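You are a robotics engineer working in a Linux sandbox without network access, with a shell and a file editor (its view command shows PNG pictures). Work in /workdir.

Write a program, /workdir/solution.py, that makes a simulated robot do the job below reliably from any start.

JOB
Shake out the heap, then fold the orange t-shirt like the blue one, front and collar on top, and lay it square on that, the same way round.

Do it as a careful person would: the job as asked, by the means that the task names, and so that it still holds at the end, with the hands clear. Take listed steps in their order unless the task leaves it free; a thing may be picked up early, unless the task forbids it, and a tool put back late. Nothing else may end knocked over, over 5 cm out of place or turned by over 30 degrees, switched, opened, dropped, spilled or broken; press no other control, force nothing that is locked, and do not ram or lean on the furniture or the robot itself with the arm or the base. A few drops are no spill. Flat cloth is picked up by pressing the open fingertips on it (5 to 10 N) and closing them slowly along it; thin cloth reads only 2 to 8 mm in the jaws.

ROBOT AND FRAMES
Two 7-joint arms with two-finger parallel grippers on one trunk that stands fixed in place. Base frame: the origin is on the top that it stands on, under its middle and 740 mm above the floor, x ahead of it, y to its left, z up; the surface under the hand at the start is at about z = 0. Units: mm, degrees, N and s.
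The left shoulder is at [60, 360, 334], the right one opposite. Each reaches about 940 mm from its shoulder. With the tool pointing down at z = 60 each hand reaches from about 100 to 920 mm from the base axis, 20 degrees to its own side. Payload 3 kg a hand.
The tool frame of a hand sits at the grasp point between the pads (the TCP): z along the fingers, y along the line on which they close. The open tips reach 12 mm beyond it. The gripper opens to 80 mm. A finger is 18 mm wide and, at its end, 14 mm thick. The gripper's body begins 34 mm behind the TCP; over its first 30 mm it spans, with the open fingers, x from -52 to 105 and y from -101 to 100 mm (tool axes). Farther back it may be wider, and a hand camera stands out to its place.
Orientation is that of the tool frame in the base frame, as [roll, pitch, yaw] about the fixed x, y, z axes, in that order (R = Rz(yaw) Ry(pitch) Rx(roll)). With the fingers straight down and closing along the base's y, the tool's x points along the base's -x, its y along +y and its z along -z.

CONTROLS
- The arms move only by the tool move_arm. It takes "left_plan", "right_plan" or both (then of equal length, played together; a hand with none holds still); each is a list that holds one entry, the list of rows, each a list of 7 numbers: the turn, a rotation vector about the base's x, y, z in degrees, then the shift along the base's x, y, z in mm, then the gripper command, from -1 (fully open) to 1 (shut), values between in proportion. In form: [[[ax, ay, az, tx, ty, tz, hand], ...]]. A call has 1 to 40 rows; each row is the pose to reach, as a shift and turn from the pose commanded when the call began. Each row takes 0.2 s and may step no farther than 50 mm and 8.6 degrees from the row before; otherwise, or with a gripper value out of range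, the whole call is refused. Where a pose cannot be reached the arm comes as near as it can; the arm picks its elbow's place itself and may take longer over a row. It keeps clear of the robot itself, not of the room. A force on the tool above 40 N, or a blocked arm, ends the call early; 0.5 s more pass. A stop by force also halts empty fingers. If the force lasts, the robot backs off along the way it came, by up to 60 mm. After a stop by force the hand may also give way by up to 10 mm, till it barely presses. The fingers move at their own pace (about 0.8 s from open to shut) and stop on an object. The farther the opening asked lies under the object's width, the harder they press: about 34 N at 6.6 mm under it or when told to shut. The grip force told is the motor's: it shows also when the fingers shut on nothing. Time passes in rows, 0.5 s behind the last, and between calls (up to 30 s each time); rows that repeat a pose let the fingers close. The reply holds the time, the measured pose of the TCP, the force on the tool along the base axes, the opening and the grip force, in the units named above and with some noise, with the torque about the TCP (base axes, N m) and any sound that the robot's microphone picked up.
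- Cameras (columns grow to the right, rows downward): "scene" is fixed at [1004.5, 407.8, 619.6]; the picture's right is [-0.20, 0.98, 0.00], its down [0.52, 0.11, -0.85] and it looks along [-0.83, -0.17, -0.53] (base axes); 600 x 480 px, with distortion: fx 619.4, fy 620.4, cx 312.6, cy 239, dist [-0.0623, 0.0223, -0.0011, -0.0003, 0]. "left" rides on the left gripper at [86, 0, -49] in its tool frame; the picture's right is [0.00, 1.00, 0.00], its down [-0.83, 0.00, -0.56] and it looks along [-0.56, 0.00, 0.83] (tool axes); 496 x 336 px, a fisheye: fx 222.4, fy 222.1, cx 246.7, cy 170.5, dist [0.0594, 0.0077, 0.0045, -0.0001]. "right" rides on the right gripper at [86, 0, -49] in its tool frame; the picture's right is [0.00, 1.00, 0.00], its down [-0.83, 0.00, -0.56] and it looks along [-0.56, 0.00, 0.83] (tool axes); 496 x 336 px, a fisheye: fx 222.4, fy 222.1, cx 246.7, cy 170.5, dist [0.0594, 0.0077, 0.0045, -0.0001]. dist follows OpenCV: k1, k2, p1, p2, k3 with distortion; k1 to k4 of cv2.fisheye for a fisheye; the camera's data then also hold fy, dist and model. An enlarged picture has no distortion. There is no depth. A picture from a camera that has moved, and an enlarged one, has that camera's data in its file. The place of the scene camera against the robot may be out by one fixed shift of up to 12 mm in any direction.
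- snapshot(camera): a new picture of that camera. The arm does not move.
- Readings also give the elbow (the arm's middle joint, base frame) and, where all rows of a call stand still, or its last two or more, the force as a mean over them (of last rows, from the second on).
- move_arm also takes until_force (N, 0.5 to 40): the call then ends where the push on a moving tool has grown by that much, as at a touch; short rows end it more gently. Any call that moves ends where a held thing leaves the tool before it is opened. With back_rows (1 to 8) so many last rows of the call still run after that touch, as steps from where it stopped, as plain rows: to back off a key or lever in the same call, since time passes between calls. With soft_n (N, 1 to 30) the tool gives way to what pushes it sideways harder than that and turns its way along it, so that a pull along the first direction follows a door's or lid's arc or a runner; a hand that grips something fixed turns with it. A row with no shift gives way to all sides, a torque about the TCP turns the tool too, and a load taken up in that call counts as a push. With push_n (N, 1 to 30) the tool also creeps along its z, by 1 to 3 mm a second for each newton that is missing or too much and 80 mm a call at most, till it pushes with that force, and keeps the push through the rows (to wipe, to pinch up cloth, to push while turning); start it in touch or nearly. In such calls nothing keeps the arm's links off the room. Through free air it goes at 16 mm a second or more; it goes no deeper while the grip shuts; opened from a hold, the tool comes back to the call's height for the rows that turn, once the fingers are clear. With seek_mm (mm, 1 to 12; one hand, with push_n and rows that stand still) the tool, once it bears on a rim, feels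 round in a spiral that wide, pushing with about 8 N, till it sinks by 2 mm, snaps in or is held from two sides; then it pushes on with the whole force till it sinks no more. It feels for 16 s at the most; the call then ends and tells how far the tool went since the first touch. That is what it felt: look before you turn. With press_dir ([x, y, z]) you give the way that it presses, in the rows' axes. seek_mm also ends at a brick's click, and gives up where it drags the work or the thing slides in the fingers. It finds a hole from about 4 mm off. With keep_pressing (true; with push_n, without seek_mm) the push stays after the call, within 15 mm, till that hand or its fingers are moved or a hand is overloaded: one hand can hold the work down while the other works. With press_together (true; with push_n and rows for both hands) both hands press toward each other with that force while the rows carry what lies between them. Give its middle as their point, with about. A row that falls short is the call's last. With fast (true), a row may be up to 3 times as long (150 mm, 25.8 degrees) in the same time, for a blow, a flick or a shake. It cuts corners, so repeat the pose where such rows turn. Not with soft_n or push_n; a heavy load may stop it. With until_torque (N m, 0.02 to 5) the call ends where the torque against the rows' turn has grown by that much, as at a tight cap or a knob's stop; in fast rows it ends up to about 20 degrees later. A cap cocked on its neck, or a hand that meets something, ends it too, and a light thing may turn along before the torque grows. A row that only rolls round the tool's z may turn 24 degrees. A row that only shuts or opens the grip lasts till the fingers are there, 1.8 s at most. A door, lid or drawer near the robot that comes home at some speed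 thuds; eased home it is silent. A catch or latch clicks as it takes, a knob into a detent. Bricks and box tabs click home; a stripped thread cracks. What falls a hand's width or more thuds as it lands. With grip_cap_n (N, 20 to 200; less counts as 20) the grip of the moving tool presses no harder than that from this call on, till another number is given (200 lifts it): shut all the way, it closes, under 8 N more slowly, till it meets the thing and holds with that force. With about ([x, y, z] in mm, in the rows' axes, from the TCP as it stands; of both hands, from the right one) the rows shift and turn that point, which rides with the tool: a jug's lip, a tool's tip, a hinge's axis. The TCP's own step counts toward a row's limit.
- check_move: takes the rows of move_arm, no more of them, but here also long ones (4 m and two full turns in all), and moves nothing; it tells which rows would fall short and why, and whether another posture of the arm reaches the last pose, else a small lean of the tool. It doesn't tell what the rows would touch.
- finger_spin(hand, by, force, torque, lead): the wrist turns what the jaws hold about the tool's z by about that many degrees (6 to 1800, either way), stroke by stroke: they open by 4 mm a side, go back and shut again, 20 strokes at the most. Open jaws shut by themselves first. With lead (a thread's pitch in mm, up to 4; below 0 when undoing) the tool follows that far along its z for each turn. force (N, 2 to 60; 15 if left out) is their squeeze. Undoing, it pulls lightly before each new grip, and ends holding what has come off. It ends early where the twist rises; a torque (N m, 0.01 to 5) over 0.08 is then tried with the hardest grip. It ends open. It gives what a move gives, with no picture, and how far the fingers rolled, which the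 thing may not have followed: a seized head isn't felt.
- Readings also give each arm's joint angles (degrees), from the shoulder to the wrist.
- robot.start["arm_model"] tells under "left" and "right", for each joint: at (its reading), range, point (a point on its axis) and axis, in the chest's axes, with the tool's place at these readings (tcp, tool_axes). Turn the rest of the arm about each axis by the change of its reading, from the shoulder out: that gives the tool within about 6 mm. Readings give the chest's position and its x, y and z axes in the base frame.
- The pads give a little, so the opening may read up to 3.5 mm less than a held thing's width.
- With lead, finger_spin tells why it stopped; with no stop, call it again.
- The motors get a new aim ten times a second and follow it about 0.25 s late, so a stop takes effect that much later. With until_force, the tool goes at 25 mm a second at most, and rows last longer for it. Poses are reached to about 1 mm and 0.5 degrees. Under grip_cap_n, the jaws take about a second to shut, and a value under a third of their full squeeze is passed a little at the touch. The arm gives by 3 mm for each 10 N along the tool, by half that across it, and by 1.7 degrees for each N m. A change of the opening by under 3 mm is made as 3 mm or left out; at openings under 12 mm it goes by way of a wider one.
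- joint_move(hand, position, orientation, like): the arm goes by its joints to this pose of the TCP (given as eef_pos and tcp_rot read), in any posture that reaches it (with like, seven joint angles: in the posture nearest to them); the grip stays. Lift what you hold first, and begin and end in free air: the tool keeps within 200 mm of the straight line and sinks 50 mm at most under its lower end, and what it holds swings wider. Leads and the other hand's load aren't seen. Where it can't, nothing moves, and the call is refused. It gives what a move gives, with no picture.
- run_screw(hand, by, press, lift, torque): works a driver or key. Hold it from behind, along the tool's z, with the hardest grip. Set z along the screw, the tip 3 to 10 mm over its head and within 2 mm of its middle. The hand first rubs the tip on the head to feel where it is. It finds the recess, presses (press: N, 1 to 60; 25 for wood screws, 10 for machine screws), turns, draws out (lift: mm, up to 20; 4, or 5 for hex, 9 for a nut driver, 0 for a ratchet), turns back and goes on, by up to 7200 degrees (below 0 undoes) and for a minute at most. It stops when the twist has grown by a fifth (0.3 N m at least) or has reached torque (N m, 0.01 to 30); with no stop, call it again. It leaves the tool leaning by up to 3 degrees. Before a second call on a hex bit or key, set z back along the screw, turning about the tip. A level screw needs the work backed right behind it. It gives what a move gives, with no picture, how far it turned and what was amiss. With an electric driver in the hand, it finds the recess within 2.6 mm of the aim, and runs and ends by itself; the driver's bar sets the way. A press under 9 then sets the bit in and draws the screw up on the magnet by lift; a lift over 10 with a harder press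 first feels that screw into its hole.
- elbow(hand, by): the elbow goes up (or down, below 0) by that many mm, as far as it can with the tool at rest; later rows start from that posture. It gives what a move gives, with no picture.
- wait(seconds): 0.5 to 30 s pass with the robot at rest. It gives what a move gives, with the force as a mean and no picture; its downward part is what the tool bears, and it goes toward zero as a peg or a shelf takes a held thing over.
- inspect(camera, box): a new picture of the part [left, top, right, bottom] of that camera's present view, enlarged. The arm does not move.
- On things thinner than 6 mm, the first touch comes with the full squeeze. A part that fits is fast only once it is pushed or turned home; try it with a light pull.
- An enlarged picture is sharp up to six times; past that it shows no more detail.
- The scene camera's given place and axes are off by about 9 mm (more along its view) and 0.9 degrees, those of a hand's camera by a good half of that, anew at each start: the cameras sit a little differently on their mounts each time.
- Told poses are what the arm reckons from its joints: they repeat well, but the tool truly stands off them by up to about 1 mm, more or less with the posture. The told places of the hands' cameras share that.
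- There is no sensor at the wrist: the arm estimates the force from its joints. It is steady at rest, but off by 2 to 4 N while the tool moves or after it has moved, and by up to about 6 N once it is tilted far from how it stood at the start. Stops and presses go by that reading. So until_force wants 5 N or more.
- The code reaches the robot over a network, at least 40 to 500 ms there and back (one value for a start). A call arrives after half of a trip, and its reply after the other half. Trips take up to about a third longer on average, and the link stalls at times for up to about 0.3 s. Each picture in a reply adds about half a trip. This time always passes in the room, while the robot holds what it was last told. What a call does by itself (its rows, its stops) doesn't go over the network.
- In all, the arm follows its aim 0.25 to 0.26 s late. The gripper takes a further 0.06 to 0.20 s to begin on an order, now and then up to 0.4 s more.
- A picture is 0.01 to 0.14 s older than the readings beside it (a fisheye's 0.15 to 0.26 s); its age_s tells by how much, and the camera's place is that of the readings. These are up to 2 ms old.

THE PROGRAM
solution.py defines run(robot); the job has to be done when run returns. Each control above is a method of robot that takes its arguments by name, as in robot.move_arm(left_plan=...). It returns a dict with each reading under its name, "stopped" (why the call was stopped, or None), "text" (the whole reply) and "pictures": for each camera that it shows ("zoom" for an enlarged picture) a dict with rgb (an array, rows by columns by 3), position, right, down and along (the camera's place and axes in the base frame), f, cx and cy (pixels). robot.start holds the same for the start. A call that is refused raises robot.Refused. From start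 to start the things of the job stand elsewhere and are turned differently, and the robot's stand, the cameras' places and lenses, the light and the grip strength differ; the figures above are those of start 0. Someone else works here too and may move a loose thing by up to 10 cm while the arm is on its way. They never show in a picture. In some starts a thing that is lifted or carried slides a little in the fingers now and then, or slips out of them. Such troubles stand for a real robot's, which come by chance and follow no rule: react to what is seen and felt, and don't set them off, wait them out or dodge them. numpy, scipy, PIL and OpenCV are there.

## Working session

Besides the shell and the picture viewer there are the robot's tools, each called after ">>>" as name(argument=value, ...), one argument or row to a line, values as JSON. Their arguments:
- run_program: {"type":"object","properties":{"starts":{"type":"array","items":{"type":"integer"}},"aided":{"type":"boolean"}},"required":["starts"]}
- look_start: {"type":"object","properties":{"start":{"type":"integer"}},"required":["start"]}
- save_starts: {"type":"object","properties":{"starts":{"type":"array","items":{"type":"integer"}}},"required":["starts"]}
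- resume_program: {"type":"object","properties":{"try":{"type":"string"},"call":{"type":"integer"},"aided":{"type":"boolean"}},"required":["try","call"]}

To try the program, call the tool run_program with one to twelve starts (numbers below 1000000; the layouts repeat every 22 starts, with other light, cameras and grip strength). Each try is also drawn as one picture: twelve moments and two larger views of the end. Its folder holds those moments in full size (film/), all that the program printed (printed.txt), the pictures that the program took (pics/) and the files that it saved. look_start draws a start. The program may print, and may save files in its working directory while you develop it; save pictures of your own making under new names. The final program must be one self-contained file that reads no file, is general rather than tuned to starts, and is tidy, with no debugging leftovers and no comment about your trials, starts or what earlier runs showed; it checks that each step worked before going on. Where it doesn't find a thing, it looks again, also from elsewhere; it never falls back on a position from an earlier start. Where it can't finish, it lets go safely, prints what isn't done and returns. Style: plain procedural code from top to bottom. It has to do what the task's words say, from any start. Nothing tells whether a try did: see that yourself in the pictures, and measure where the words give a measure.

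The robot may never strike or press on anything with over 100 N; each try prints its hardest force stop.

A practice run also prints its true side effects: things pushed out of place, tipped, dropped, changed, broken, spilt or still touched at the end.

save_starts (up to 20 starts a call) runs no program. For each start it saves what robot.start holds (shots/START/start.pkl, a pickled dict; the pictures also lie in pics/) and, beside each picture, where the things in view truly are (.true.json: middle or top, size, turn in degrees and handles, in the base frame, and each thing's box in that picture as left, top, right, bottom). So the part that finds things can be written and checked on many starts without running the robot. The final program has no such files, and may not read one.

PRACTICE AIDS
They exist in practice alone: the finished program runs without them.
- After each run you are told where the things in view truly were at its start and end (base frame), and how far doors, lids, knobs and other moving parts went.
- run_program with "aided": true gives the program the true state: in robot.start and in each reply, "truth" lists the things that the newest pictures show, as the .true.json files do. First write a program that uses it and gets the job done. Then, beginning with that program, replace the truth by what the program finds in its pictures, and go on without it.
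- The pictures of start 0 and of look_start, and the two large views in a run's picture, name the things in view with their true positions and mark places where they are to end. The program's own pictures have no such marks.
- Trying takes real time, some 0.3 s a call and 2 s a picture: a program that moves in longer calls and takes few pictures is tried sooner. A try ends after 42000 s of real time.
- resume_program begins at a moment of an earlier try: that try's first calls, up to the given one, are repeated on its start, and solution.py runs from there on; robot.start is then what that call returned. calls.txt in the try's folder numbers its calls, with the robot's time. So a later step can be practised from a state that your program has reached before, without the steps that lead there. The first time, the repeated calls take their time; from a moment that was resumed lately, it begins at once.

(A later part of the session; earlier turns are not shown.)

```bash
cd /workdir && cat dev/parts/6_*.py dev/hooks.py dev/once.py build.sh mockall.sh brief.sh
```

```text
# ---------------------------------------------------------------- folding

def widths(shirt, frame, places=(-60, -90, -120)):
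    """How far the cloth reaches to the left and to the right at these places of its length."""
    return np.array([[edge_along(shirt, frame, t, 1j * side) for t in places] for side in (1, -1)])


def top_of(shirt, lay):
    """The frame of a shirt that was laid by its hem, and whether it lies ready to be folded."""
    model = pattern(TOP + [-165 + 170j, -175 + 145j, -260 + 145j])
    model = part_of(model, (model[0].real > -58) | (model[0].real < -180))
    _, frame = best_fit(shirt, model, lay[1] * heading(np.arange(-8, 9, 2)))
    shoulders = matched(shirt["edge"], model, frame)[model[0].real > -58].mean()
    return frame, shoulders > 0.55 and widths(shirt, frame)[:, 1:].min() > 110 and not face_up(shirt, place(frame, -145))


def fold_side(shirt, frame, side, along, line, least):
    """Pinches the shirt's edge and turns it over onto the back, so that it folds at about this line.

    The pinch is set down no nearer to the middle than least. Where the hands have no room, it moves toward the collar.
    """
    inward, sweep = -1j * side * frame[1], np.linspace(0, np.pi, 7)[1:]
    choices = []
    for ahead in (0, 12, 24, 40, 60):
        edge = min(edge_along(shirt, frame, along + ahead, 1j * side), 200)
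        start = place(frame, along + ahead + 1j * side * (edge - 32))
        for askew in (0, 15, 30, 50):
            goal = place(frame, along + ahead + askew + 1j * side * max(2 * line - edge - 10, least))
            p = start + (goal - start) * (1 - np.cos(sweep)) / 2
            z = np.interp(sweep, [0, np.pi], [height(start, 5) + 18, height(goal) + 30]) + min(0.55 * abs(goal - start), 60) * np.sin(sweep)
            for h in HANDS:
                for angle in pair_angle(inward * np.array([1j, -1j])):
                    grips, way = holding([h], start, 0, angle), holding([h], p, z, angle)
                    spare = min(pinch_room(grips, 28, inward), room(way).min(), 20)
                    effort = abs(angle - 90) / 50 + awkward(h, start) / 20 + abs(start - SHOULDER[h]) / 100
                    choices.append((spare - 5 * over(-spare) - effort - 0.6 * ahead - 0.4 * askew, spare, grips, way))
    _, spare, grips, way = max(choices, key=lambda c: c[0])
    if spare < -5:
        raise RuntimeError("the shirt's side is out of reach")
    pinch(grips, 28, inward)
    go(way)
    check_hold(grips)
    let_go(grips, inward, 30, 8, 15)


def s_way(frame, base, span, inset):
    """The hands' way that lays the hanging shirt in this frame: hem first, then the chest back over it."""
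    along = np.array([52, 52, -46, -114, -142, -112, -42, 12, 44]) + (INSET - inset) * np.r_[np.zeros(6), 0.5, 0.8, 1]
    z = np.array([405, 365, 295, 210, 165, 180, 160, 108, LAST_Z]) + (INSET - inset) * np.r_[np.ones(6), 0.7, 0.4, 0]
    origin, direction = np.asarray(frame[0])[..., None], np.asarray(frame[1])[..., None]
    spans = np.maximum(span + np.array([0, 0, 0, 0, 0, 3, 6, 10, 10]), 124)
    return holding(HANDS, origin + direction * along, z + base, pair_angle(direction / 1j), spans, 15)


def free_spot(span, inset):
    """A frame on the bare table where the folded shirt can be laid and be fetched by one hand."""
    spot, direction, _ = spots(np.arange(200, 601, 20), np.arange(-400, 401, 20), 180 + np.arange(-45, 46, 15))
    carrier = min(HANDS, key=lambda h: abs(scene["pile"][0] - SHOULDER[h]))
    frame = (spot, direction)
    cost = crowding(frame, [130 + 110j, -130 + 110j]) + 2 * awkward(carrier, place(frame, -60))
    cost += sum(pair_cost((spot, -direction), t + 72j) for t in (140, -110)) + abs(direction - scene["pile"][1]) * 20
    k = cheapest(cost, lambda k: room(s_way((spot[k], direction[k]), 0, span, inset)).min(-1))
    return spot[k], direction[k]


def fold_in_half(shirt, frame):
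    """Lifts the shirt by its shoulders and lays it folded on the pile, or beside it if both hands cannot get there."""
    asides = np.array([1, -1]) * (np.clip(widths(shirt, frame, (-50, -65)).mean(1), 78, 98) - 15)
    for inset in INSET + np.arange(0, 41, 10):
        grips, inward = pair_grips(shirt, frame, asides, inset)
        if pinch_room(grips, 28, inward) > -5:
            break
    span = abs(flat(grips["left"] - grips["right"]))
    spot = None if room(s_way(scene["pile"], scene["pile_top"], span, inset)).min() > 2 else free_spot(span, inset)
    base = 0 if spot else scene["pile_top"]
    pinch(grips, 28, inward)
    scene["lay"] = None, None
    lift({h: way[0] for h, way in s_way(spot or scene["pile"], base, span, inset).items()}, 45)
    follow_pile([corrected(p) for p in snap(HANDS)])
    target = spot or scene["pile"]
    scene["shirt"] = target[0]
    go(s_way(target, base, span, inset))
    check_hold(HANDS)
    let_go(HANDS, target[1], 24, 18 + inset)
    scene["lay"] = "folded", None


def fold(shirt, frame):
    """Does the next fold of the shirt that lies face down in this frame. False if it no longer lends itself to that."""
    collar = pattern(TOP)
    in_place = matched(shirt["edge"], collar, frame)[abs(collar[0].imag) < 70].mean() > 0.4
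    upper, lower = np.arange(-60, -131, -10), np.arange(-170, -150 - edge_along(shirt, frame, -150, -1), -5)
    sleeves, hem = widths(shirt, frame, upper), widths(shirt, frame, lower)
    scene["folds"] += 1
    if not in_place or sleeves.min() < 62 or lower.size < 4 or scene["folds"] > 6:
        return False
    limit = FOLD_LINE + 8 + 4 * scene["folds"]
    if sleeves.max() > limit + 20:
        steps = [(side, np.clip(upper[reach.argmax()] - 8, -100, -78), FOLD_LINE, 8)
                 for side, reach in zip((1, -1), sleeves) if reach.max() > limit + 20]
    elif hem.max() > limit - 4:
        steps = [(side, lower[reach.argmax()] + 8, FOLD_LINE - 8, 22) for side, reach in zip((1, -1), hem) if reach.max() > limit - 4]
    else:
        steps = [(side, upper[reach.argmax()], FOLD_LINE, 8) for side, reach in zip((1, -1), sleeves) if reach.max() > limit]
    for step in steps:
        fold_side(shirt, frame, *step)
    if not steps:
        fold_in_half(shirt, frame)
    return True


def folded_frame(shirt):
    """The frame of the shirt if it lies neatly folded, front up, else None."""
    if not face_up(shirt, shirt["middle"]) or not 0.7 < area(shirt["mask"]) / 32000 < 1.4:
        return None
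    points = shirt["edge"][0]
    turn = heading(cv2.minAreaRect(np.c_[points.real, points.imag].astype("f4"))[2]) * 1j ** np.arange(4)
    direction = turn[np.argmax(((shirt["middle"] - shirt["print"].mean()) / turn).real)]
    q = points / direction
    low, high = (np.percentile(q.real, k) + 1j * np.percentile(q.imag, k) for k in (2, 98))
    frame, size = ((low + high) / 2 * direction, direction), high - low
    filled = area(shirt["mask"]) / (size.real * size.imag)
    print_at = local(frame, shirt["print"].mean())
    neat = abs(size.real - 192) < 22 and abs(size.imag - 172) < 22 and filled > 0.85 and abs(print_at.imag) < 22
    return frame if neat else None


def off_target(frame):
    """How far the folded shirt's corners are from where they belong."""
    corners = np.array([95 + 84j, 95 - 84j, -95 + 84j, -95 - 84j])
    miss = local(scene["pile"], place(frame, corners)) - corners
    return max(abs(miss.real).max(), abs(miss.imag).max())


def carry(shirt, frame):
    """Takes the folded shirt by the middle of its fold and lays it on the pile, collar end first."""
    start = place(frame, 46 - edge_along(shirt, frame, 0, -1))
    goal, direction = scene["pile"]
    p = np.r_[start + frame[1] * np.array([16, 76, 76]), goal + direction * np.array([95, 85, 10, -52])]
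    z = np.r_[height(start) + np.array([90, 200, 240]), scene["pile_top"] + np.array([225, 160, 95, 27])]
    choices = []
    for h in HANDS:
        for first in pair_angle(frame[1] * np.array([1j, -1j])):
            for full_turn in (-360, 0, 360):
                turn = np.angle(direction / frame[1], deg=True) + full_turn
                grips = holding([h], start, 0, first)
                way = holding([h], p, z, first + turn * np.array([0, 0, 0, 1, 1, 1, 1]))
                spare = min(pinch_room(grips, 44, frame[1]), room(way).min(), 30)
                choices.append((spare - abs(turn) / 50, grips, way))
    spare, grips, way = max(choices, key=lambda c: c[0])
    if spare < -8:
        raise RuntimeError("the pile is out of reach")
    pinch(grips, 44, frame[1], 4)
    go(way)
    check_hold(grips)
    scene["shirt"] = goal
    let_go(grips, -direction, 44)


# ---------------------------------------------------------------- the job

def advance():
    """Looks at the shirt and does the next step. True once it lies folded on the pile."""
    how, frame = scene["lay"]
    if how is None and shut_hands():
        return pass_on(shut_hands()[0])
    shirt = look() if scene["shirt"] is not None else None
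    if shirt is None:
        set_down(shut_hands())
        scene["shirt"] = survey(now["dice"].uniform(-12, 12) if "camera_error" in scene else 0)
        return False
    if how == "by the hem" and scene["hitches"] < 2:
        top, ready = top_of(shirt, frame)
        if ready:
            how, frame = "face down", top
            scene.update(lay=(how, frame), folds=0)
    if how in ("by two tips", "by the hem") and scene["hitches"] < 2:
        return spread_further(shirt, frame)
    if how == "face down" and fold(shirt, frame):
        return False
    if how == "folded" and (frame := folded_frame(shirt)):
        return off_target(frame) < 20 or carry(shirt, frame)
    return spread_by_tip(shirt, abs(shirt["edge"][0] - shirt["middle"]))


def run(robot):
    scene.clear()
    scene.update(shirt=None, lay=(None, None), hitches=0)
    now.clear()
    now.update(robot=robot, reply=robot.start, dice=np.random.default_rng(0))
    take_bearings(HANDS)
    for _ in range(ROUNDS):
        try:
            if advance():
                print("The orange t-shirt lies folded on the blue one.")
                return
            scene["hitches"] = 0
        except (RuntimeError, robot.Refused) as hitch:
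            print("step broken off:", hitch)
            scene["hitches"] += 1
            recover(scene["hitches"] < 2)
            if scene["hitches"] > 7:
                break
    recover(False)
    print("Not done: the orange t-shirt does not lie neatly folded on the blue one.")


# ======== dev hooks
import os, time, pickle, traceback
_T0 = time.time(); _N = [0]
_MOCK = os.environ.get("MOCKDIR")
LIMIT = float(os.environ.get("LIMIT", 400))
def say(*a):
    with open("log.txt", "a") as f: f.write(" ".join(map(str, a)) + "\n")
print = say
def _c(p): return f"({p.real:.0f},{p.imag:.0f})"
def _f(fr): return _c(fr[0]) + f"@{np.angle(fr[1], deg=True):.0f}"
def _t(): return f"t={now['reply']['time']:.0f} c={_V.get('calls')}"
def _wrap(name, after=None, before=None):
    f = globals()[name]
    def g(*a, **k):
        if before: before(*a, **k)
        r = f(*a, **k)
        if after: after(r, *a, **k)
        return r
    globals()[name] = g
_V = {"tag": "start"}
def _tag(t): return lambda *a, **k: _V.update(tag=t)
def _save():
    if "im" in _V: cv2.imwrite(_V["name"], _V["im"][::-1, ::-1, ::-1])
def _px(p): q = (np.asarray(p) - _V["o"]) / 1.5; return np.stack([q.imag, q.real], -1).round().astype("i4")
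def _dots(P, c):
    for q in _px(P): cv2.circle(_V["im"], tuple(map(int, q)), 0, c)
def _truth(key):
    return [t for t in _V.get("truth") or [] if key in t["name"]]
def _after_follow(r, pics):
    _V["pic"] = pics[0]
    if len(pics) > 1: say("   hang", _true_in((np.mean([flat(now[h]) for h in HANDS]), 1j * unit(flat(now["left"]) - flat(now["right"])))))
    if abs(_V.get("pile", 0) - scene["pile"][0]) > 4: say("   pile", _f(scene["pile"]), [(t["centre"], t.get("yaw")) for t in _truth("blue") + _truth("yellow")]); _V["pile"] = scene["pile"][0]
_wrap("follow_pile", _after_follow)
def _after_look(sh, p, z=0):
    _N[0] += 1
    c = sh["middle"] if sh else p
    _V["o"] = c - 300 - 300j; g = _V["o"] + 1.5 * (np.arange(400)[:, None] + 1j * np.arange(400))
    _V["im"] = np.clip(np.exp(np.nan_to_num(from_above(_V["pic"], height(g) + 4, g))) * 1.4, 0, 255).astype("u1")
    _V["name"] = f"v_{_N[0]:02d}.png"
    pickle.dump({"pic": _V["pic"], "scene": dict(scene), "truth": _V.get("truth"), "last": _V.get("last"), "now": {h: now[h] for h in HANDS}}, open(f"s_{_N[0]:02d}.pkl", "wb"))
    if sh: _dots(sh["edge"][0], (0, 255, 0))
    _dots(even_outline(place(scene["pile"], mirrored(FOLDED)))[0][::2], (255, 255, 255))
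    if "last" in _V: _dots(place(_V["last"], np.r_[np.arange(-60, 61, 6) * 1j, -np.arange(0, 90, 6)]), (120, 120, 255))
    for t in _truth("orange"):
        if "own_corners" in t:
            for k, q in enumerate(_px(flat(np.array(t["own_corners"] + [t["neck"]])))): cv2.putText(_V["im"], "o", (int(q[0]) - 4, int(q[1]) + 3), 0, 0.45, [(255, 0, 255), (255, 0, 255), (0, 0, 0), (0, 0, 0), (255, 255, 255)][k], 1)
    _save()
    if abs(_V.get("blue", 0) - (b := sum(flat(np.array(t["centre"])) for t in _truth("blue")))) > 3 and b: _V["blue"] = b; say("   blue at", _c(b), [t.get("yaw") for t in _truth("blue")])
    say(f"L{_N[0]} {_t()} real={time.time()-_T0:.0f} step={_V['tag']}", sh and f"mid {_c(sh['middle'])} area {area(sh['mask'])/1000:.0f} print {len(sh['print'])*CELL**2:.0f} whole {sh['whole']} held {shut_hands()}")
_wrap("glance", _after_look)
def _after_fit(r, sh, model, dirs):
    if r[0] > 0.62: _dots(place(r[1], model[0]), (80, 200, 255)); _save()
    say(f"   fit {len(model[0])} {r[0]:.2f} {_f(r[1])}")
_wrap("best_fit", _after_fit)
_wrap("top_of", lambda r, sh, lay: say("   top", _f((local(lay, r[0][0]), r[0][1] / lay[1])), r[1], widths(sh, r[0]).astype(int).tolist()))
def _before_pinch(grips, opening, inward=0, least=0):
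    if "im" in _V:
        for h, g in grips.items():
            d = 1j * heading(g[3]) * opening / 2; m = flat(g) - inward * opening / 2
            cv2.line(_V["im"], *[tuple(map(int, q)) for q in _px([m - d, m + d])], (255, 255, 0) if h == "left" else (0, 255, 255), 2)
        _save()
    _V["tries"] = []
def _hands(hs): return " ".join(f"{h[0]}{now[h][:6].round().astype(int).tolist()} op {now['reply'][h+'_opening']}" for h in hs)
_wrap("pinch", lambda r, grips, *a, **k: say("   pinch", _t(), _hands(grips), *_V["tries"]), _before_pinch)
def _after_go(r, ways, speed=45, may_stop=False, **k):
    R = now["reply"]
    if may_stop:
        h = list(ways)[0]; _V["tries"].append(f"[z{R[h+'_eef_pos'][2]} F{R[h+'_wrist_force'][2]:.0f}{' STOP' if R['stopped'] else ''}" if k else f"{R[h+'_opening']}{' STOP' if R['stopped'] else ''}]")
    for h in ways:
        if not _MOCK:
            e = np.linalg.norm(arm_balls(h, now[h])[0][len(HAND_BALLS)] - R[h + "_elbow"])
            if e > 130 and abs(e - _V.get("e", 0)) > 30: _V["e"] = e; say("   elbow off", h, round(e), now[h].round().tolist(), R[h + "_joint angles"])
            q5 = R[h + "_joint angles"][4]
            if abs(q5) > 50 and abs(q5 - _V.get("q5" + h, 0)) > 25: _V["q5" + h] = q5; say("   wrist off", h, now[h].round().tolist(), R[h + "_joint angles"])
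_wrap("go", _after_go)
def _after_lay(r, hands, frame, laid, cost, drop, span=0, halt=999):
    _V["last"] = r[0]; _V["tag"] = "hem" if halt < 999 else "line" if len(hands) == 1 else "tips"
    say("   laid", _V["tag"], _f(r[0]), r[1], f"span {span:.0f} off pile {off_pile(r[0][0]):.0f}", _t(), _hands(hands))
def _after_daisy(r, lay):
    _V["d"] = _V.get("d", 0) + 1
    pickle.dump({"pics": _V["snap"], "scene": dict(scene), "frame": lay, "truth": _V.get("truth"), "now": {h: now[h] for h in HANDS}}, open(f"m_{_V['d']}.pkl", "wb"))
    say("   daisy", r, _true_in(lay))
_wrap("snap", lambda r, hs: _V.update(snap=r)); _wrap("daisy_ahead", _after_daisy)
_wrap("make_way", lambda r, h, *a: say("   made way", _hands([h])) or _V.update(tag="way"))
_wrap("flat_hem", lambda r, *a: r and say("   flat hem")); _wrap("flat_shoulders", lambda r, *a: r and say("   flat shoulders"))
_wrap("shake_and_lay", _after_lay)
_wrap("fold_side", None, lambda sh, fr, side, along, *a: _V.update(tag="sleeve" if along > -140 else "corner")); _wrap("fold_in_half", None, _tag("folded")); _wrap("carry", None, _tag("carried"))
def _shot(tag):
    if _MOCK or not _V.get("film"): return
    p = np.mean([now[h][:3] for h in shut_hands()], 0) - [0, 0, 120] if shut_hands() else in_space(scene["shirt"], 40)
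    c = _V["scenecam"]; x, y, d = (p - c["position"]) @ camera_axes(c); r = min(c["f"] * (200 if shut_hands() else 160) / abs(d), 299)
    u, v = np.clip(c["cx"] + c["f"] * x / d, r, 600 - r), np.clip(c["cy"] + c["f"] * y / d, min(r, 240), 480 - min(r, 240))
    try: z = now["robot"].inspect(camera="scene", box=[max(0, int(u - r)), max(0, int(v - r)), min(600, int(u + r)), min(480, int(v + r))])["pictures"]["zoom"]["rgb"]
    except now["robot"].Refused: return
    _V["k"] = _V.get("k", 0) + 1; cv2.imwrite(f"x_{_V['k']:02d}{tag}.png", z[..., ::-1])
_wrap("lift", lambda *a: _V["tag"] == "folded" and _shot("hang"))
_wrap("let_go", lambda *a: _V["tag"] in ("folded", "carried") and _shot("done"), lambda *a: _V["tag"] in ("folded", "carried") and _shot("laid"))
_wrap("let_go", None, lambda hs, *a, **k: say("   release", _t(), _hands(hs)))
_wrap("recover", None, lambda k: say("   recover", _t(), _hands(HANDS), _V.get("tries", "")) or _V.update(tag=_V["tag"].rstrip("X") + "X"))
_wrap("survey", lambda r, *a: say("survey", _t(), r, "pile" in scene and (_f(scene["pile"]), round(scene["pile_top"]), scene["table"][1].round().tolist(), scene["camera_error"].round(1).tolist())))
def _true_in(fr):
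    return [np.round(np.c_[local(fr, flat(P)).real, local(fr, flat(P)).imag, P[:, 2]]).astype(int).tolist() for P in [np.array(t["own_corners"] + [t["neck"], t["centre"]]) for t in _truth("orange") if "own_corners" in t]]
def _shape_in(fr):
    return [(np.round(np.c_[local(fr, flat(P)).real, local(fr, flat(P)).imag, P[:, 2]]).astype(int).tolist(), t["top_z"], t["lies_open"]) for t in _truth("orange") for P in [np.array(t["corners"])]]
_wrap("fold", None, lambda sh, fr: say("   widths", widths(sh, fr, range(-60, -361, -30)).astype(int).tolist(), _true_in(fr)))
def _after_folded(r, sh):
    q = local(r or scene["pile"], sh["edge"][0])
    say("   folded", r and (_f((local(scene["pile"], r[0]), r[1] / scene["pile"][1])), round(off_target(r))), "size", round(np.ptp(q.real)), round(np.ptp(q.imag)))
    say("   true", _true_in(r if r and abs(r[0] - scene["pile"][0]) > 100 else scene["pile"]), [(t["centre"], t.get("yaw")) for t in _truth("blue")], _f(scene["pile"]))
    say("   shape", _shape_in(r if r and abs(r[0] - scene["pile"][0]) > 100 else scene["pile"]))
    if not _MOCK:
        z = now["robot"].inspect(camera=_V["pic"]["hand"], box=[178, 60, 318, 200])["pictures"]["zoom"]["rgb"]
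        cv2.imwrite(f"z_{_N[0]:02d}.png", z[..., ::-1])
_wrap("folded_frame", _after_folded)
def _before_adv():
    if now["reply"]["time"] - now["robot"].start["time"] > LIMIT + 140 * (scene["lay"][0] in ("by the hem", "face down", "folded")): raise SystemExit
_wrap("advance", None, _before_adv)
_run = run
class _Spy:
    def __init__(s, r): s.r = r; s.start = r.start; s.Refused = r.Refused; _V["calls"] = 0
    def __getattr__(s, name):
        def f(**k):
            try: out = getattr(s.r, name)(**k)
            except s.Refused as e: say("   REFUSED", name, str(e)[:160], k.get("position", "")); raise
            _V["calls"] += 1
            if "short" in out.get("text", ""): say("   TEXT", out["text"][max(0, out["text"].index("short") - 60):][:260].replace("\n", " "))
            if name == "snapshot": _V["truth"] = out.get("truth")
            return out
        return f
def run(robot):
    if "scene" in robot.start.get("pictures", {}): _V["scenecam"] = robot.start["pictures"]["scene"]; _V["film"] = True
    try: _run(_Spy(robot))
    except SystemExit: say("time limit")
    except Exception: say(traceback.format_exc()[-900:])
    say("end", _t(), f"real={time.time()-_T0:.0f}")
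_go = go
def go(*a, **k):
    try: return _go(*a, **k)
    except RuntimeError as e:
        if "no room" in str(e):
            hs, m = now["m"][0]; i, j = np.unravel_index(m.argmin(), m.shape)
            say("   NOROOM", (["arms"] + [h + x for h in hs for x in ("near", "far", "twist", "wristpole", "trunk", "pile")])[i], round(m.min()), f"row {j}/{m.shape[1]}", [f.name for f in traceback.extract_stack() if f.name not in ("g", "go")][-3:])
        raise
# practice only: stop after so many folds
FOLDS_WANTED = 1
_wrap("fold_in_half", lambda *a: _V.update(folds=_V.get("folds", 0) + 1))
def _enough(*a):
    if _V.get("folds", 0) >= FOLDS_WANTED: raise SystemExit
_wrap("spread_by_tip", None, _enough)
#!/bin/bash
cd /workdir; cat dev/parts/[1-6]_*.py > dev/core.py
sed 's/^    return np.min(np.broadcast_arrays(\*margins), 0)/    now["m"] = [now.get("m", [0])[-1], (list(poses), np.array(np.broadcast_arrays(*margins)))]; return np.min(np.broadcast_arrays(*margins), 0)/' dev/core.py | cat - dev/hooks.py "$@" > solution.py; python3 -m py_compile solution.py && wc -l dev/core.py
#!/bin/bash
cd /workdir
for f in ${FACES:-0 1}; do for l in ${@:-0 1 2 3 5 6 7 9 10 12 14 19}; do echo "$l $f"; done; done | xargs -P2 -L1 sh -c 'timeout 500 python3 dev/mock3.py $0 $1 > /tmp/mock_$0_$1.txt 2>&1'
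for f in ${FACES:-0 1}; do for l in ${@:-0 1 2 3 5 6 7 9 10 12 14 19}; do echo "== $l $f: $(grep -o 'step=[a-zX]*' /tmp/mock_${l}_$f.txt | cut -c6- | tr '\n' ' ') $(grep ^end /tmp/mock_${l}_$f.txt)"; grep -E '!!|broken|Error|Not done|letting' /tmp/mock_${l}_$f.txt | cut -c1-170 | uniq | head -4; done; done
#!/bin/bash
cd /workdir; date
for d in runs/$1_*; do s=${d##*start}; echo "== $s (L$((s%22))): $(grep -o 'step=[a-zX]*' $d/log.txt | cut -c6- | tr '\n' ' ') $(grep ^end $d/log.txt)"; grep -E 'broken|Error|Not done|lies folded|letting|  folded|widths' $d/log.txt | cut -c1-150 | uniq -c | sed 's/^ *1 //' | head -${2:-8}; done
```

```bash
cd /workdir && cat dev/mock3.py dev/t7.py dev/ed.py dev/cheat.py; ls runs | tail -30 | tr '\n' ' '
```

```text
# scripted cloth + IK check for the v2 program: mock3.py <layout> [variant]
import sys,os,pickle,numpy as np,cv2,shutil
from scipy.spatial.transform import Rotation as Rot
sys.path.insert(0,'/workdir/dev'); sys.path.insert(0,'/workdir'); import cal
from dry import Dry
from lib0 import project
L=int(sys.argv[1]); VAR=int(sys.argv[2]) if len(sys.argv)>2 else 0
d=f'/tmp/mock/{L}_{VAR}'; shutil.rmtree(d,ignore_errors=True); os.makedirs(d); os.chdir(d); os.environ['MOCKDIR']=d; os.environ['LIMIT']='700'
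G={}; exec(compile(open('/workdir/solution.py').read(),'solution.py','exec'),G)
SC=pickle.load(open('/workdir/dev/scenes.pkl','rb'))[L]
place,mirrored,flat,unit,local=G['place'],G['mirrored'],G['flat'],G['unit'],G['local']
C={'poly':SC['heap']+np.exp(1j*np.arange(14)*np.pi/7)*np.tile([105,80],7),'daisy':None,'tips':0,'hem':0,'line':0}
def dense(p): return np.concatenate([np.linspace(a,b,12) for a,b in zip(p,np.roll(p,-1))])
class M(Dry):
    def __init__(s,i): super().__init__(i,G['say']); s.sv=cal.survey(i)
    def move_arm(s,**k):
        r=super().move_arm(**k)
        for h in ('left','right'): s.r[h+'_opening']=r[h+'_opening']=max(r[h+'_opening'],5)
        return r
    def snapshot(s,camera):
        s.r['time']+=.4; s.n+=1
        for k,(h,p) in enumerate(s.sv):
            if h==camera: s.sv.pop(k); return {'pictures':{camera:p}}
        p=dict(s.start['pictures'][camera]); R=Rot.from_euler('xyz',s.r[camera+'_tcp_rot'],degrees=True)
        p['position']=list(np.array(s.r[camera+'_eef_pos'])+R.apply([86,0,-49]));p['right']=R.apply([0,1,0]);p['down']=R.apply([-.828,0,-.561]);p['along']=R.apply([-.561,0,.828])
        q=G['corrected']({**p,'hand':camera})
        im=np.zeros_like(p['rgb']); im[:]=(130,90,55)
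        def fill(poly,z,c):
            u,v,_=project(q,G['in_space'](poly,z)); cv2.fillPoly(im,[(np.c_[u,v]*16).astype('i4')],c,cv2.LINE_8,4)
        fill(dense(place(SC['pile'],mirrored(G['FOLDED']))),35,(55,75,95))
        P=dense(C['poly']); fill(P,G['height'](P)+4,(150,78,48))
        if C['daisy'] is not None: P=C['daisy']+43*np.exp(1j*np.arange(20)*np.pi/10); fill(P,G['height'](P)+4,(160,150,135))
        p['rgb']=im
        return {'pictures':{camera:p}}
def laid(r,hands,frame,l,cost,drop,span=0,halt=999):
    fr=r[0]; now=G['now']; back=min(local(fr,np.mean([flat(now[h]) for h in hands])).real-50,-150); C['daisy']=None
    def cut(P): q=local(fr,dense(P)); return place(fr,np.maximum(q.real,back)+1j*q.imag)
    if len(hands)==1: C['poly']=place(fr,np.array([60,10+45j,-290+50j,-290-50j,-55j]))
    elif halt==999:
        C['tips']+=1; kind=SCRIPT[min(C['tips'],len(SCRIPT))-1]
        C['poly']=cut(place(fr,{'apex':mirrored([-10,-10+5j,-150+150j,-260+150j]),'side':np.array([-260+170j,-60+180j,5+150j,0+60j,-10-175j,-260-170j]),'side2':np.array([-260+170j,-60+180j,5+150j,0+60j,-10-175j,-260-170j]).conj(),
            'hem':mirrored([0,143j,-200+143j,-260+180j]),'top':mirrored(G['TOP']+[-75+185j,-160+185j,-170+146j,-372+143j])}[kind]))
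        if kind=='top' and C['hem']: C['daisy']=place(fr,-140)
    else:
        C['hem']+=1; C['fr']=fr
        back=max(-r[1]-10,-365); C['poly']=cut(place(fr,mirrored(G['TOP']+[-75+195j,-160+185j,-170+146j,-372+143j])))
        if VAR and C['hem']==1: C['daisy']=place(fr,-140)
SCRIPT=['apex','side','top','hem','top','side2','hem'] if VAR else ['side2','side','hem']
G['_wrap']('shake_and_lay',laid)
def sleeve(r,shirt,frame,s,along,*a):
    q=local(C['fr'],dense(C['poly']) if len(C['poly'])<100 else C['poly']); lim=np.interp(q.real,[-330,-170],[135,88]) if along>-140 else 85
    C['poly']=place(C['fr'],q.real+1j*s*np.minimum(q.imag*s,lim))
G['_wrap']('fold_side',sleeve)
def packet(fr): C['poly']=place(fr,mirrored([88,97+48j,82+84j,-96+82j,-96])); C['daisy']=place(fr,-48)
def lg(r,hands,toward,*a):
    if len(hands)==2 and G['_V']['tag']=='folded': packet((G['scene']['shirt'],toward))
G['_wrap']('let_go',lg); G['_wrap']('carry',lambda *a: packet(G['scene']['pile']))
G['run'](M(L)); print(open('log.txt').read())
# hem-lay choice per layout
import pickle,sys,numpy as np,time
G={}; exec(open('/workdir/dev/core.py').read(),G); globals().update(G)
SC=pickle.load(open('/workdir/dev/scenes_all.pkl','rb'))
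now.update({h:PARK[h].copy() for h in HANDS})
for n in ('lift','go','check_hold','travel'): G[n]=lambda *a,**k: None
K=[]; ch=G['cheapest']
G['cheapest']=lambda c,m: K.append(ch(c,m)) or K[-1]
for L in sorted(SC):
  scene.update({k:v for k,v in SC[L].items()})
  for pc in map(float,sys.argv[1:]):
    G['PILE_COST']=pc; t=time.time()
    frame,laid,cost,drop=hem_lays()
    try: fr,l=shake_and_lay(HANDS,frame,laid,cost,drop,HEM_SPAN,220); k=K[-1]
    except RuntimeError as e: print(L,e); continue
    print(L,'pile',np.round(scene['pile'][0]),'neck',np.round(fr[0]),round(np.angle(fr[1],deg=True)),'laid',laid[k],'end',np.round(place(fr,-laid[k])),'cost',round(cost[k]),'rank',(cost<cost[k]).sum(),'ON' if drop[k]>HEM_DROP else '','off',off_pile(place(fr,np.array([0,-35+72j,-35-72j,-95+175j,-95-175j]))).round(),f'{time.time()-t:.1f}s')
def sub(f,a,b):
    f='/workdir/dev/parts/'+f if not f.startswith('/') else f
    import glob; f=glob.glob(f+'*')[0]
    s=open(f).read(); assert s.count(a)==1,(f,a,s.count(a)); open(f,'w').write(s.replace(a,b))
def between(f,a,b,new):
    import glob; f=glob.glob('/workdir/dev/parts/'+f+'*')[0]
    s=open(f).read(); assert s.count(a)==1,(a,s.count(a)); i=s.index(a); j=s.index(b,i+1) if b else len(s); open(f,'w').write(s[:i]+new+s[j:])
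# practice only: find sleeves by the truth, stop after the first fold
def _sleeves(): 
    t = [t for t in _truth("orange") if "own_corners" in t]
    return flat(np.array(t[0]["own_corners"][2:])) if t else None
_by_tip = spread_by_tip
def spread_by_tip(shirt, merit):
    S = _sleeves()
    if _V.get("folds", 0) >= FOLDS_WANTED: raise SystemExit
    if S is not None and scene["hitches"] == 0:
        P = shirt["edge"][0]
        c = [(abs(P - s).min() + awkward(h, s) / 3 + over(25 - off_pile(s)), h, P[abs(P - s).argmin()]) for h, s in zip(HANDS, S)]
        d, h, tip = min(c, key=lambda c: c[0])
        if d < 45: return spread(take([h, OTHER[h]], *just_inside(shirt, tip)), h, 0)
    return _by_tip(shirt, merit)
_sleeve = sleeve
def sleeve(shirt, frame, side):
    hand, where = _sleeve(shirt, frame, side); S = _sleeves()
    return (hand if S is None else HANDS[abs(S - where[0]).argmin()]), where
_wrap("fold_in_half", lambda *a: _V.update(folds=_V.get("folds", 0) + 1))
FOLDS_WANTED = 1
def _variant(r, *a):
    v = VARIANTS[min(VARIANTS, key=lambda p: abs(p - scene["pile"][0]))]
    globals().update(v); say("   variant", v)
_wrap("survey", _variant)
PILES = {0: 537-4j, 1: 181-566j, 2: 311-499j, 3: 394+12j, 4: 629+104j, 5: 514-11j, 6: 513-7j, 7: 431-3j, 8: 547+167j, 9: 419+40j, 10: 584+299j, 11: 605+92j, 12: 415+55j, 13: 573+39j, 14: 488-26j, 15: 465+72j, 16: 607+86j, 17: 363-539j, 18: 594+64j, 19: 527-7j}
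035_start144 035_start146 035_start151 035_start340 036_start154 036_start157 036_start158 036_start159 036_start161 036_start162 036_start163 036_start165 036_start166 036_start168 036_start169 036_start170 037_start184 037_start191 038_start176 038_start177 038_start179 038_start180 038_start183 038_start185 038_start187 038_start190 038_start193 038_start195 038_start206 038_start213 
```

```bash
cd /workdir && cat dev/st.py; for f in t23 t24 t25 t26; do echo "--- $f"; cat dev/$f.py; done; cat dev/dry.py
```

```text
# helpers to replay perception on saved looks
import pickle,sys,glob,re,numpy as np,cv2
src=open('/workdir/dev/core.py').read().replace("    return np.min(np.broadcast_arrays(*margins), 0)","    now['m']=(list(poses),np.array(np.broadcast_arrays(*margins))); return np.min(np.broadcast_arrays(*margins), 0)")
exec(src)
def why(j=None):
    hs,m=now['m']; m=m.reshape(len(m),-1) if j is None else m[:,j].reshape(len(m),-1); i,k=np.unravel_index(m.argmin(),m.shape)
    return (["arms"]+[h+x for h in hs for x in ("near","far","twist","wristpole","trunk","pile")])[i]+f"@{k} {m.min():.0f}"
def load(T,s,n):
    d=pickle.load(open(f'/workdir/runs/{T}_start{s}/s_{n:02d}.pkl','rb')); scene.clear(); scene.update(d['scene']); d['pic'].setdefault('shut',False); now.update(d.get('now') or {h:PARK[h] for h in HANDS})
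    d['shirt']=find_shirt(from_above(d['pic'],height(GRID)+4))
    t=[t for t in d['truth'] or [] if 'orange' in t['name'] and 'own_corners' in t]
    d['P']=flat(np.array(t[0]['own_corners']+[t[0]['neck']])) if t else None
    return d
def looks(Ts,steps):
    for T in Ts:
        for f in sorted(glob.glob(f'/workdir/runs/{T}_start*/log.txt')):
            s=f.split('start')[-1].split('/')[0]
            for m in re.finditer(r'^L(\d+) .*step=(\w+)(.*)',open(f).read(),re.M):
                if m[2] in steps: yield T,s,int(m[1]),m[2],m[3]
--- t23
import sys; sys.path.insert(0,'/workdir')
from lib0 import grid
exec(open('/workdir/dev/st.py').read())
D=[];ims=[]
for T,s,n,st,_ in looks(['032','034','035','038'],['hem']):
    d=load(T,s,n)
    if d['P'] is None or not d['shirt'] or not d['shirt']['whole']: continue
    lay=d['last']; sh=d['shirt']; fr,ok=top_of(sh,lay); P=local(fr,d['P']); Q=local(lay,d['P'])
    print(T,s,n,'L',int(s)%22,ok,'fit: neck',np.round(P[4]),'hem mid',np.round(P[:2].mean()),'slv mid',np.round(P[2:4].mean()),'| lay: neck',np.round(Q[4]),'hem',np.round(Q[:2].mean()),'turn',round(np.angle(fr[1]/lay[1],deg=True)))
    g=place(lay,-420-260j+2*(np.arange(250)[:,None]+1j*np.arange(260)))
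    im=np.clip(np.exp(np.nan_to_num(from_above(d['pic'],height(g)+4,g)))*1.4,0,255).astype('u1')
    px=lambda p:(lambda q:(int(q.imag),int(q.real)))((local(lay,p)+420+260j)/2)
    for t in range(-370,1,8): cv2.circle(im,px(place(fr,t)),0,(0,255,255))
    for p in d['P']: cv2.circle(im,px(p),2,(255,255,255),-1)
    ims.append(cv2.putText(im[::-1,::-1].copy(),f'{T} {s} {n}',(3,14),0,.5,(255,255,0),1))
    D.append((T,s,n))
grid(ims,7)
--- t24
import sys,os; sys.path.insert(0,'/workdir')
exec(open('/workdir/dev/st.py').read())
if not os.path.exists('/tmp/hems.pkl'):
    D=[]
    for T,s,n,st,_ in looks(['029','032','034','035','038'],['hem']):
        d=load(T,s,n)
        if d['P'] is None or not d['shirt'] or not d['shirt']['whole'] or area(d['shirt']['mask'])<60000 or abs(local(d['last'],d['P'][4]))>90: continue
        D.append((T,s,n,d['shirt'],d['last'],d['P']))
    pickle.dump(D,open('/tmp/hems.pkl','wb'))
D=pickle.load(open('/tmp/hems.pkl','rb'))
def A(sh,lay): return top_of(sh,lay)[0]
def cap(k):
    def f(sh,lay):
        q=local(lay,GRID[sh['mask']]); low=q.real.min()
        hem=q[(q.real>low+10)&(q.real<low+80)]; hem=hem.real.mean()+1j*(np.percentile(hem.imag,2)+np.percentile(hem.imag,98))/2
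        d=1
        for _ in range(4):
            r=(q-hem)/d; top=r[r.real>r.real.max()-k]; d=d*unit(top.mean())
        return place(lay,hem+d*r.real.max()),lay[1]*d
    return f
def sym(w):
    def f(sh,lay):
        P,N=sh['edge']; best=None; q0=local(lay,P); c=place(lay,-170)
        wt=np.where((q0.real>-200)&(q0.real<-55)&(abs(q0.imag)>140),w,1)*((N/lay[1]).real>-0.7)
        dist=cv2.distanceTransform((~(sh['mask']^(cv2.erode(sh['mask'].astype('u1'),disc(2.5))>0))).astype('u1'),cv2.DIST_L2,3)*CELL
        o,d,_=spots(np.array([0.]),np.arange(-40,41,1.5),np.arange(-14,15,1)); o=place(lay,o-170); d=d*lay[1]
        m=o[:,None]+d[:,None]*np.conj((P-o[:,None])/d[:,None])
        sc=(np.exp(-(value_at(dist,m)/12)**2)*wt).sum(1); k=sc.argmax()
        r=(P-o[k])/d[k]; return o[k]+d[k]*r.real.max(),d[k]
    return f
def cen(sh,lay):
    q=local(lay,GRID[sh['mask']]); low=q.real.min()
    hem=q[(q.real>low+10)&(q.real<low+80)]; hem=hem.real.mean()+1j*(np.percentile(hem.imag,2)+np.percentile(hem.imag,98))/2
    d=1
    for _ in range(4):
        r=(q-hem)/d; top=r[(r.real>r.real.max()-60)&(abs(r.imag)<130)]; d=d*unit(top.mean())
    return place(lay,hem+d*r.real.max()),lay[1]*d
for name,f in [('A',A),('lay',lambda s,l:l),('cap15',cap(15)),('cap25',cap(25)),('cap40',cap(40)),('sym0',sym(0)),('sym.3',sym(.3)),('cen',cen)]:
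    E=np.array([[local(fr,P[4]).imag,local(fr,P[:2].mean()).imag,local(fr,P[4]).real,local(lay,P[:2].mean()).real<-240] for T,s,n,sh,lay,P in D for fr in [f(sh,lay)]])
    for sel in (1,0):
        e=E[E[:,3]==sel]; print(name,'long' if sel else 'short',len(e),'mean',e[:,:3].mean(0).round(1),'sd',e[:,:3].std(0).round(1),'max',abs(e[:,:3]-e[:,:3].mean(0)).max(0).round())
--- t25
import sys,os; sys.path.insert(0,'/workdir')
exec(open('/workdir/dev/st.py').read())
if not os.path.exists('/tmp/tips.pkl'):
    D=[]
    for T,s,n,st,rest in looks(['029','032','034','035','036','038'],['tips']):
        d=load(T,s,n)
        if d['P'] is None or not d['shirt']: continue
        sh=d['shirt']; sh['mask']=np.packbits(sh['mask'])
        D.append((T,s,n,sh,d['last'],d['P'],d['scene'],d.get('now')))
    pickle.dump(D,open('/tmp/tips.pkl','wb'))
D=pickle.load(open('/tmp/tips.pkl','rb')); print(len(D))
R=[]
for T,s,n,sh,lay,P,sc,nw in D:
    sh['mask']=np.unpackbits(sh['mask'])[:GRID.size].reshape(GRID.shape)>0
    m=pattern(HEM); share,fr=best_fit(sh,m,lay[1]*heading(np.arange(-24,25,3)))
    k=matched(sh['edge'],m,fr); sides=[k[(m[0].imag*sd>140)&(m[0].real>-50)].mean() for sd in (1,-1)]
    C=place(fr,np.array([143j,-143j])); e=min(abs(P[:2]-C).max(),abs(P[1::-1]-C).max())
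    R.append((round(share,2),round(min(sides),2),round(area(sh['mask'])/1000),round(e),T,s,n))
for r in sorted(R,reverse=True):
    if (r[0]>0.6 and (r[3]>32 or r[0]<0.93)) or (r[3]<40 and r[0]<0.9): print(r)
print(sum(r[3]<32 for r in R), 'true hems; smallest areas',sorted(r[2] for r in R if r[3]<32)[:8])
--- t26
import sys,os; sys.path.insert(0,'/workdir')
exec(open('/workdir/dev/st.py').read())
D=pickle.load(open('/tmp/hems.pkl','rb')); R=[]
for T,s,n,sh,lay,P in D:
    if local(lay,P[:2].mean()).real>-240: continue
    model = pattern(TOP + [-165 + 170j, -175 + 145j, -260 + 145j])
    model = part_of(model, (model[0].real > -58) | (model[0].real < -180))
    _, fr = best_fit(sh, model, lay[1] * heading(np.arange(-8, 9, 2)))
    m=matched(sh['edge'],model,fr); top=m[model[0].real>-58].mean(); side=m[model[0].real<-58].mean()
    c=pattern(TOP); c=part_of(c,abs(c[0].imag)<85); f2=refine(sh['edge'],c,fr)
    # collar alone, direction kept
    S=np.arange(-30,31,1.5); sc=np.array([[matched(sh['edge'],c,(place(fr,t+1j*y),fr[1]),4).mean() for t in (-9,-6,-3,0,3,6)] for y in S]).max(1); y=(S*np.exp(sc*25)).sum()/np.exp(sc*25).sum()
    e=local(fr,P[4]).imag-4
    R.append((top,side,e,e-y,sc.max(),local(fr,P[:2].mean()).imag+6,np.angle(fr[1]/lay[1],deg=True),widths(sh,fr)[:,1:].min()))
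R=np.array(sorted(R)); np.set_printoptions(suppress=True,linewidth=200)
print(R[::1].T.round(2)[[0,1,4]]); print(R.T.round()[[2,3,5,6,7]].astype(int)); print(R[:,2].std(),R[:,3].std())
# dry run of solution.py (an experiment) with a robot that only follows; reports IK trouble
import sys,os,pickle,json,numpy as np,shutil
from scipy.spatial.transform import Rotation as Rot
sys.path.insert(0,'/workdir/dev'); import kin
class Refused(Exception): pass
class Dry:
    Refused=Refused
    def __init__(s,i,say):
        s.start=pickle.load(open(f'/workdir/shots/{i}/start.pkl','rb')); s.say=say
        s.r=dict(s.start); s.r['pictures']={}; s.q={h:s.start[h+'_joint angles'] for h in ('left','right')}; s.n=0
    def gaps(s,Q,n,bad=''):
        g=gp=999
        for i in range(n):
            sp=[kin.spheres(h,Q[h][i] if h in Q else s.q[h]) for h in ('left','right')]
            if kin.gap(*sp)<g:
                D=np.linalg.norm(sp[0][:,None,:3]-sp[1][None,:,:3],axis=2)-sp[0][:,None,3]-sp[1][None,:,3]; a,b=np.unravel_index(D.argmin(),D.shape)
                info=f"row {i}/{n} {list(Q)} L{a}{sp[0][a,:3].round()} R{b}{sp[1][b,:3].round()} q3 {[int((Q[h][i] if h in Q else s.q[h])[2]) for h in ('left','right')]}"
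            g=min(g,kin.gap(*sp)); gp=min(gp,kin.gap(sp[0],kin.POLE),kin.gap(sp[1],kin.POLE))
        if bad or g<5 or gp<10: s.say(f'!! call {s.n} gap {g:.0f} pole {gp:.0f}',bad,info)
    def move_arm(s,left_plan=None,right_plan=None,fast=False,**kw):
        n=None; Q={}; s.n+=1; bad=''
        assert not(fast and 'push_n' in kw)
        for h,p in (('left',left_plan),('right',right_plan)):
            if p is None: continue
            json.dumps([p,fast,kw])
            a=np.array(p[0]); assert 1<=len(a)<=40 and a.shape[1]==7 and n in (None,len(a)); n=len(a)
            assert np.abs(a[:,6]).max()<=1,a[:,6]
            b=np.vstack([np.zeros(7),a]); k=3 if fast else 1
            assert np.linalg.norm(np.diff(b[:,3:6],axis=0),axis=1).max()<=50*k,'step'
            R=Rot.from_rotvec(b[:,:3],degrees=True)
            assert np.degrees((R[1:]*R[:-1].inv()).magnitude()).max()<=8.6*k,'turn'
            Q[h]=[]; R0=Rot.from_euler('xyz',s.r[h+'_tcp_rot'],degrees=True)
            for i in range(n):
                s.q[h],e,ea,mg=kin.ik(h,np.array(s.r[h+'_eef_pos'])+a[i,3:6],(R[i+1]*R0).as_matrix(),s.q[h],9); Q[h].append(s.q[h])
                if e>3 or ea>2: bad=f' REACH {h} row {i} {np.round(np.array(s.r[h+"_eef_pos"])+a[i,3:6])} e={e:.0f} {ea:.0f} q={np.round(s.q[h])}'
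            s.r[h+'_eef_pos']=[round(float(v),1) for v in np.array(s.r[h+'_eef_pos'])+a[-1,3:6]]
            s.r[h+'_tcp_rot']=list((R[-1]*R0).as_euler('xyz',degrees=True))
            s.r[h+'_opening']=max(4,40*(1-a[-1,6])); s.r[h+'_joint angles']=list(s.q[h])
        s.gaps(Q,n,bad)
        s.r['time']=round(s.r['time']+.2*n+.7,1); s.r['stopped']=None
        return dict(s.r)
    def joint_move(s,hand,position,orientation,like):
        json.dumps([position,orientation,like]); s.n+=1
        q,e,ea,mg=kin.ik(hand,np.array(position),Rot.from_euler('xyz',orientation,degrees=True).as_matrix(),like,30)
        s.gaps({hand:np.linspace(s.q[hand],q,10)},10,f' JM REACH {hand} {np.round(position)} {e:.0f} {ea:.0f} {np.round(q)}' if e>3 or ea>2 else '')
        s.q[hand]=q; s.r[hand+'_eef_pos']=[round(v,1) for v in position]; s.r[hand+'_tcp_rot']=orientation; s.r[hand+'_joint angles']=list(q)
        s.r['time']=round(s.r['time']+2.4,1); s.r['stopped']=None
        return dict(s.r)
    def elbow(s,hand,by): return dict(s.r)
    def wait(s,seconds): s.r['time']+=seconds+.3; return dict(s.r)
    def snapshot(s,camera): return {'pictures':{camera:s.start['pictures'][camera]}}
    def inspect(s,camera,box): return {'pictures':{'zoom':s.start['pictures'][camera]}}
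if __name__=='__main__':
    d='/tmp/mock/dry'; shutil.rmtree(d,ignore_errors=True); os.makedirs(d); os.chdir(d); os.environ['MOCKDIR']=d
    G={}; exec(compile(open('/workdir/solution.py').read(),'solution.py','exec'),G)
    G['run'](Dry(int(sys.argv[1]) if len(sys.argv)>1 else 10,G['say']))
    for l in open('log.txt'):
        if not l.startswith(('down','pinched')): print(l.rstrip()[:150])
```

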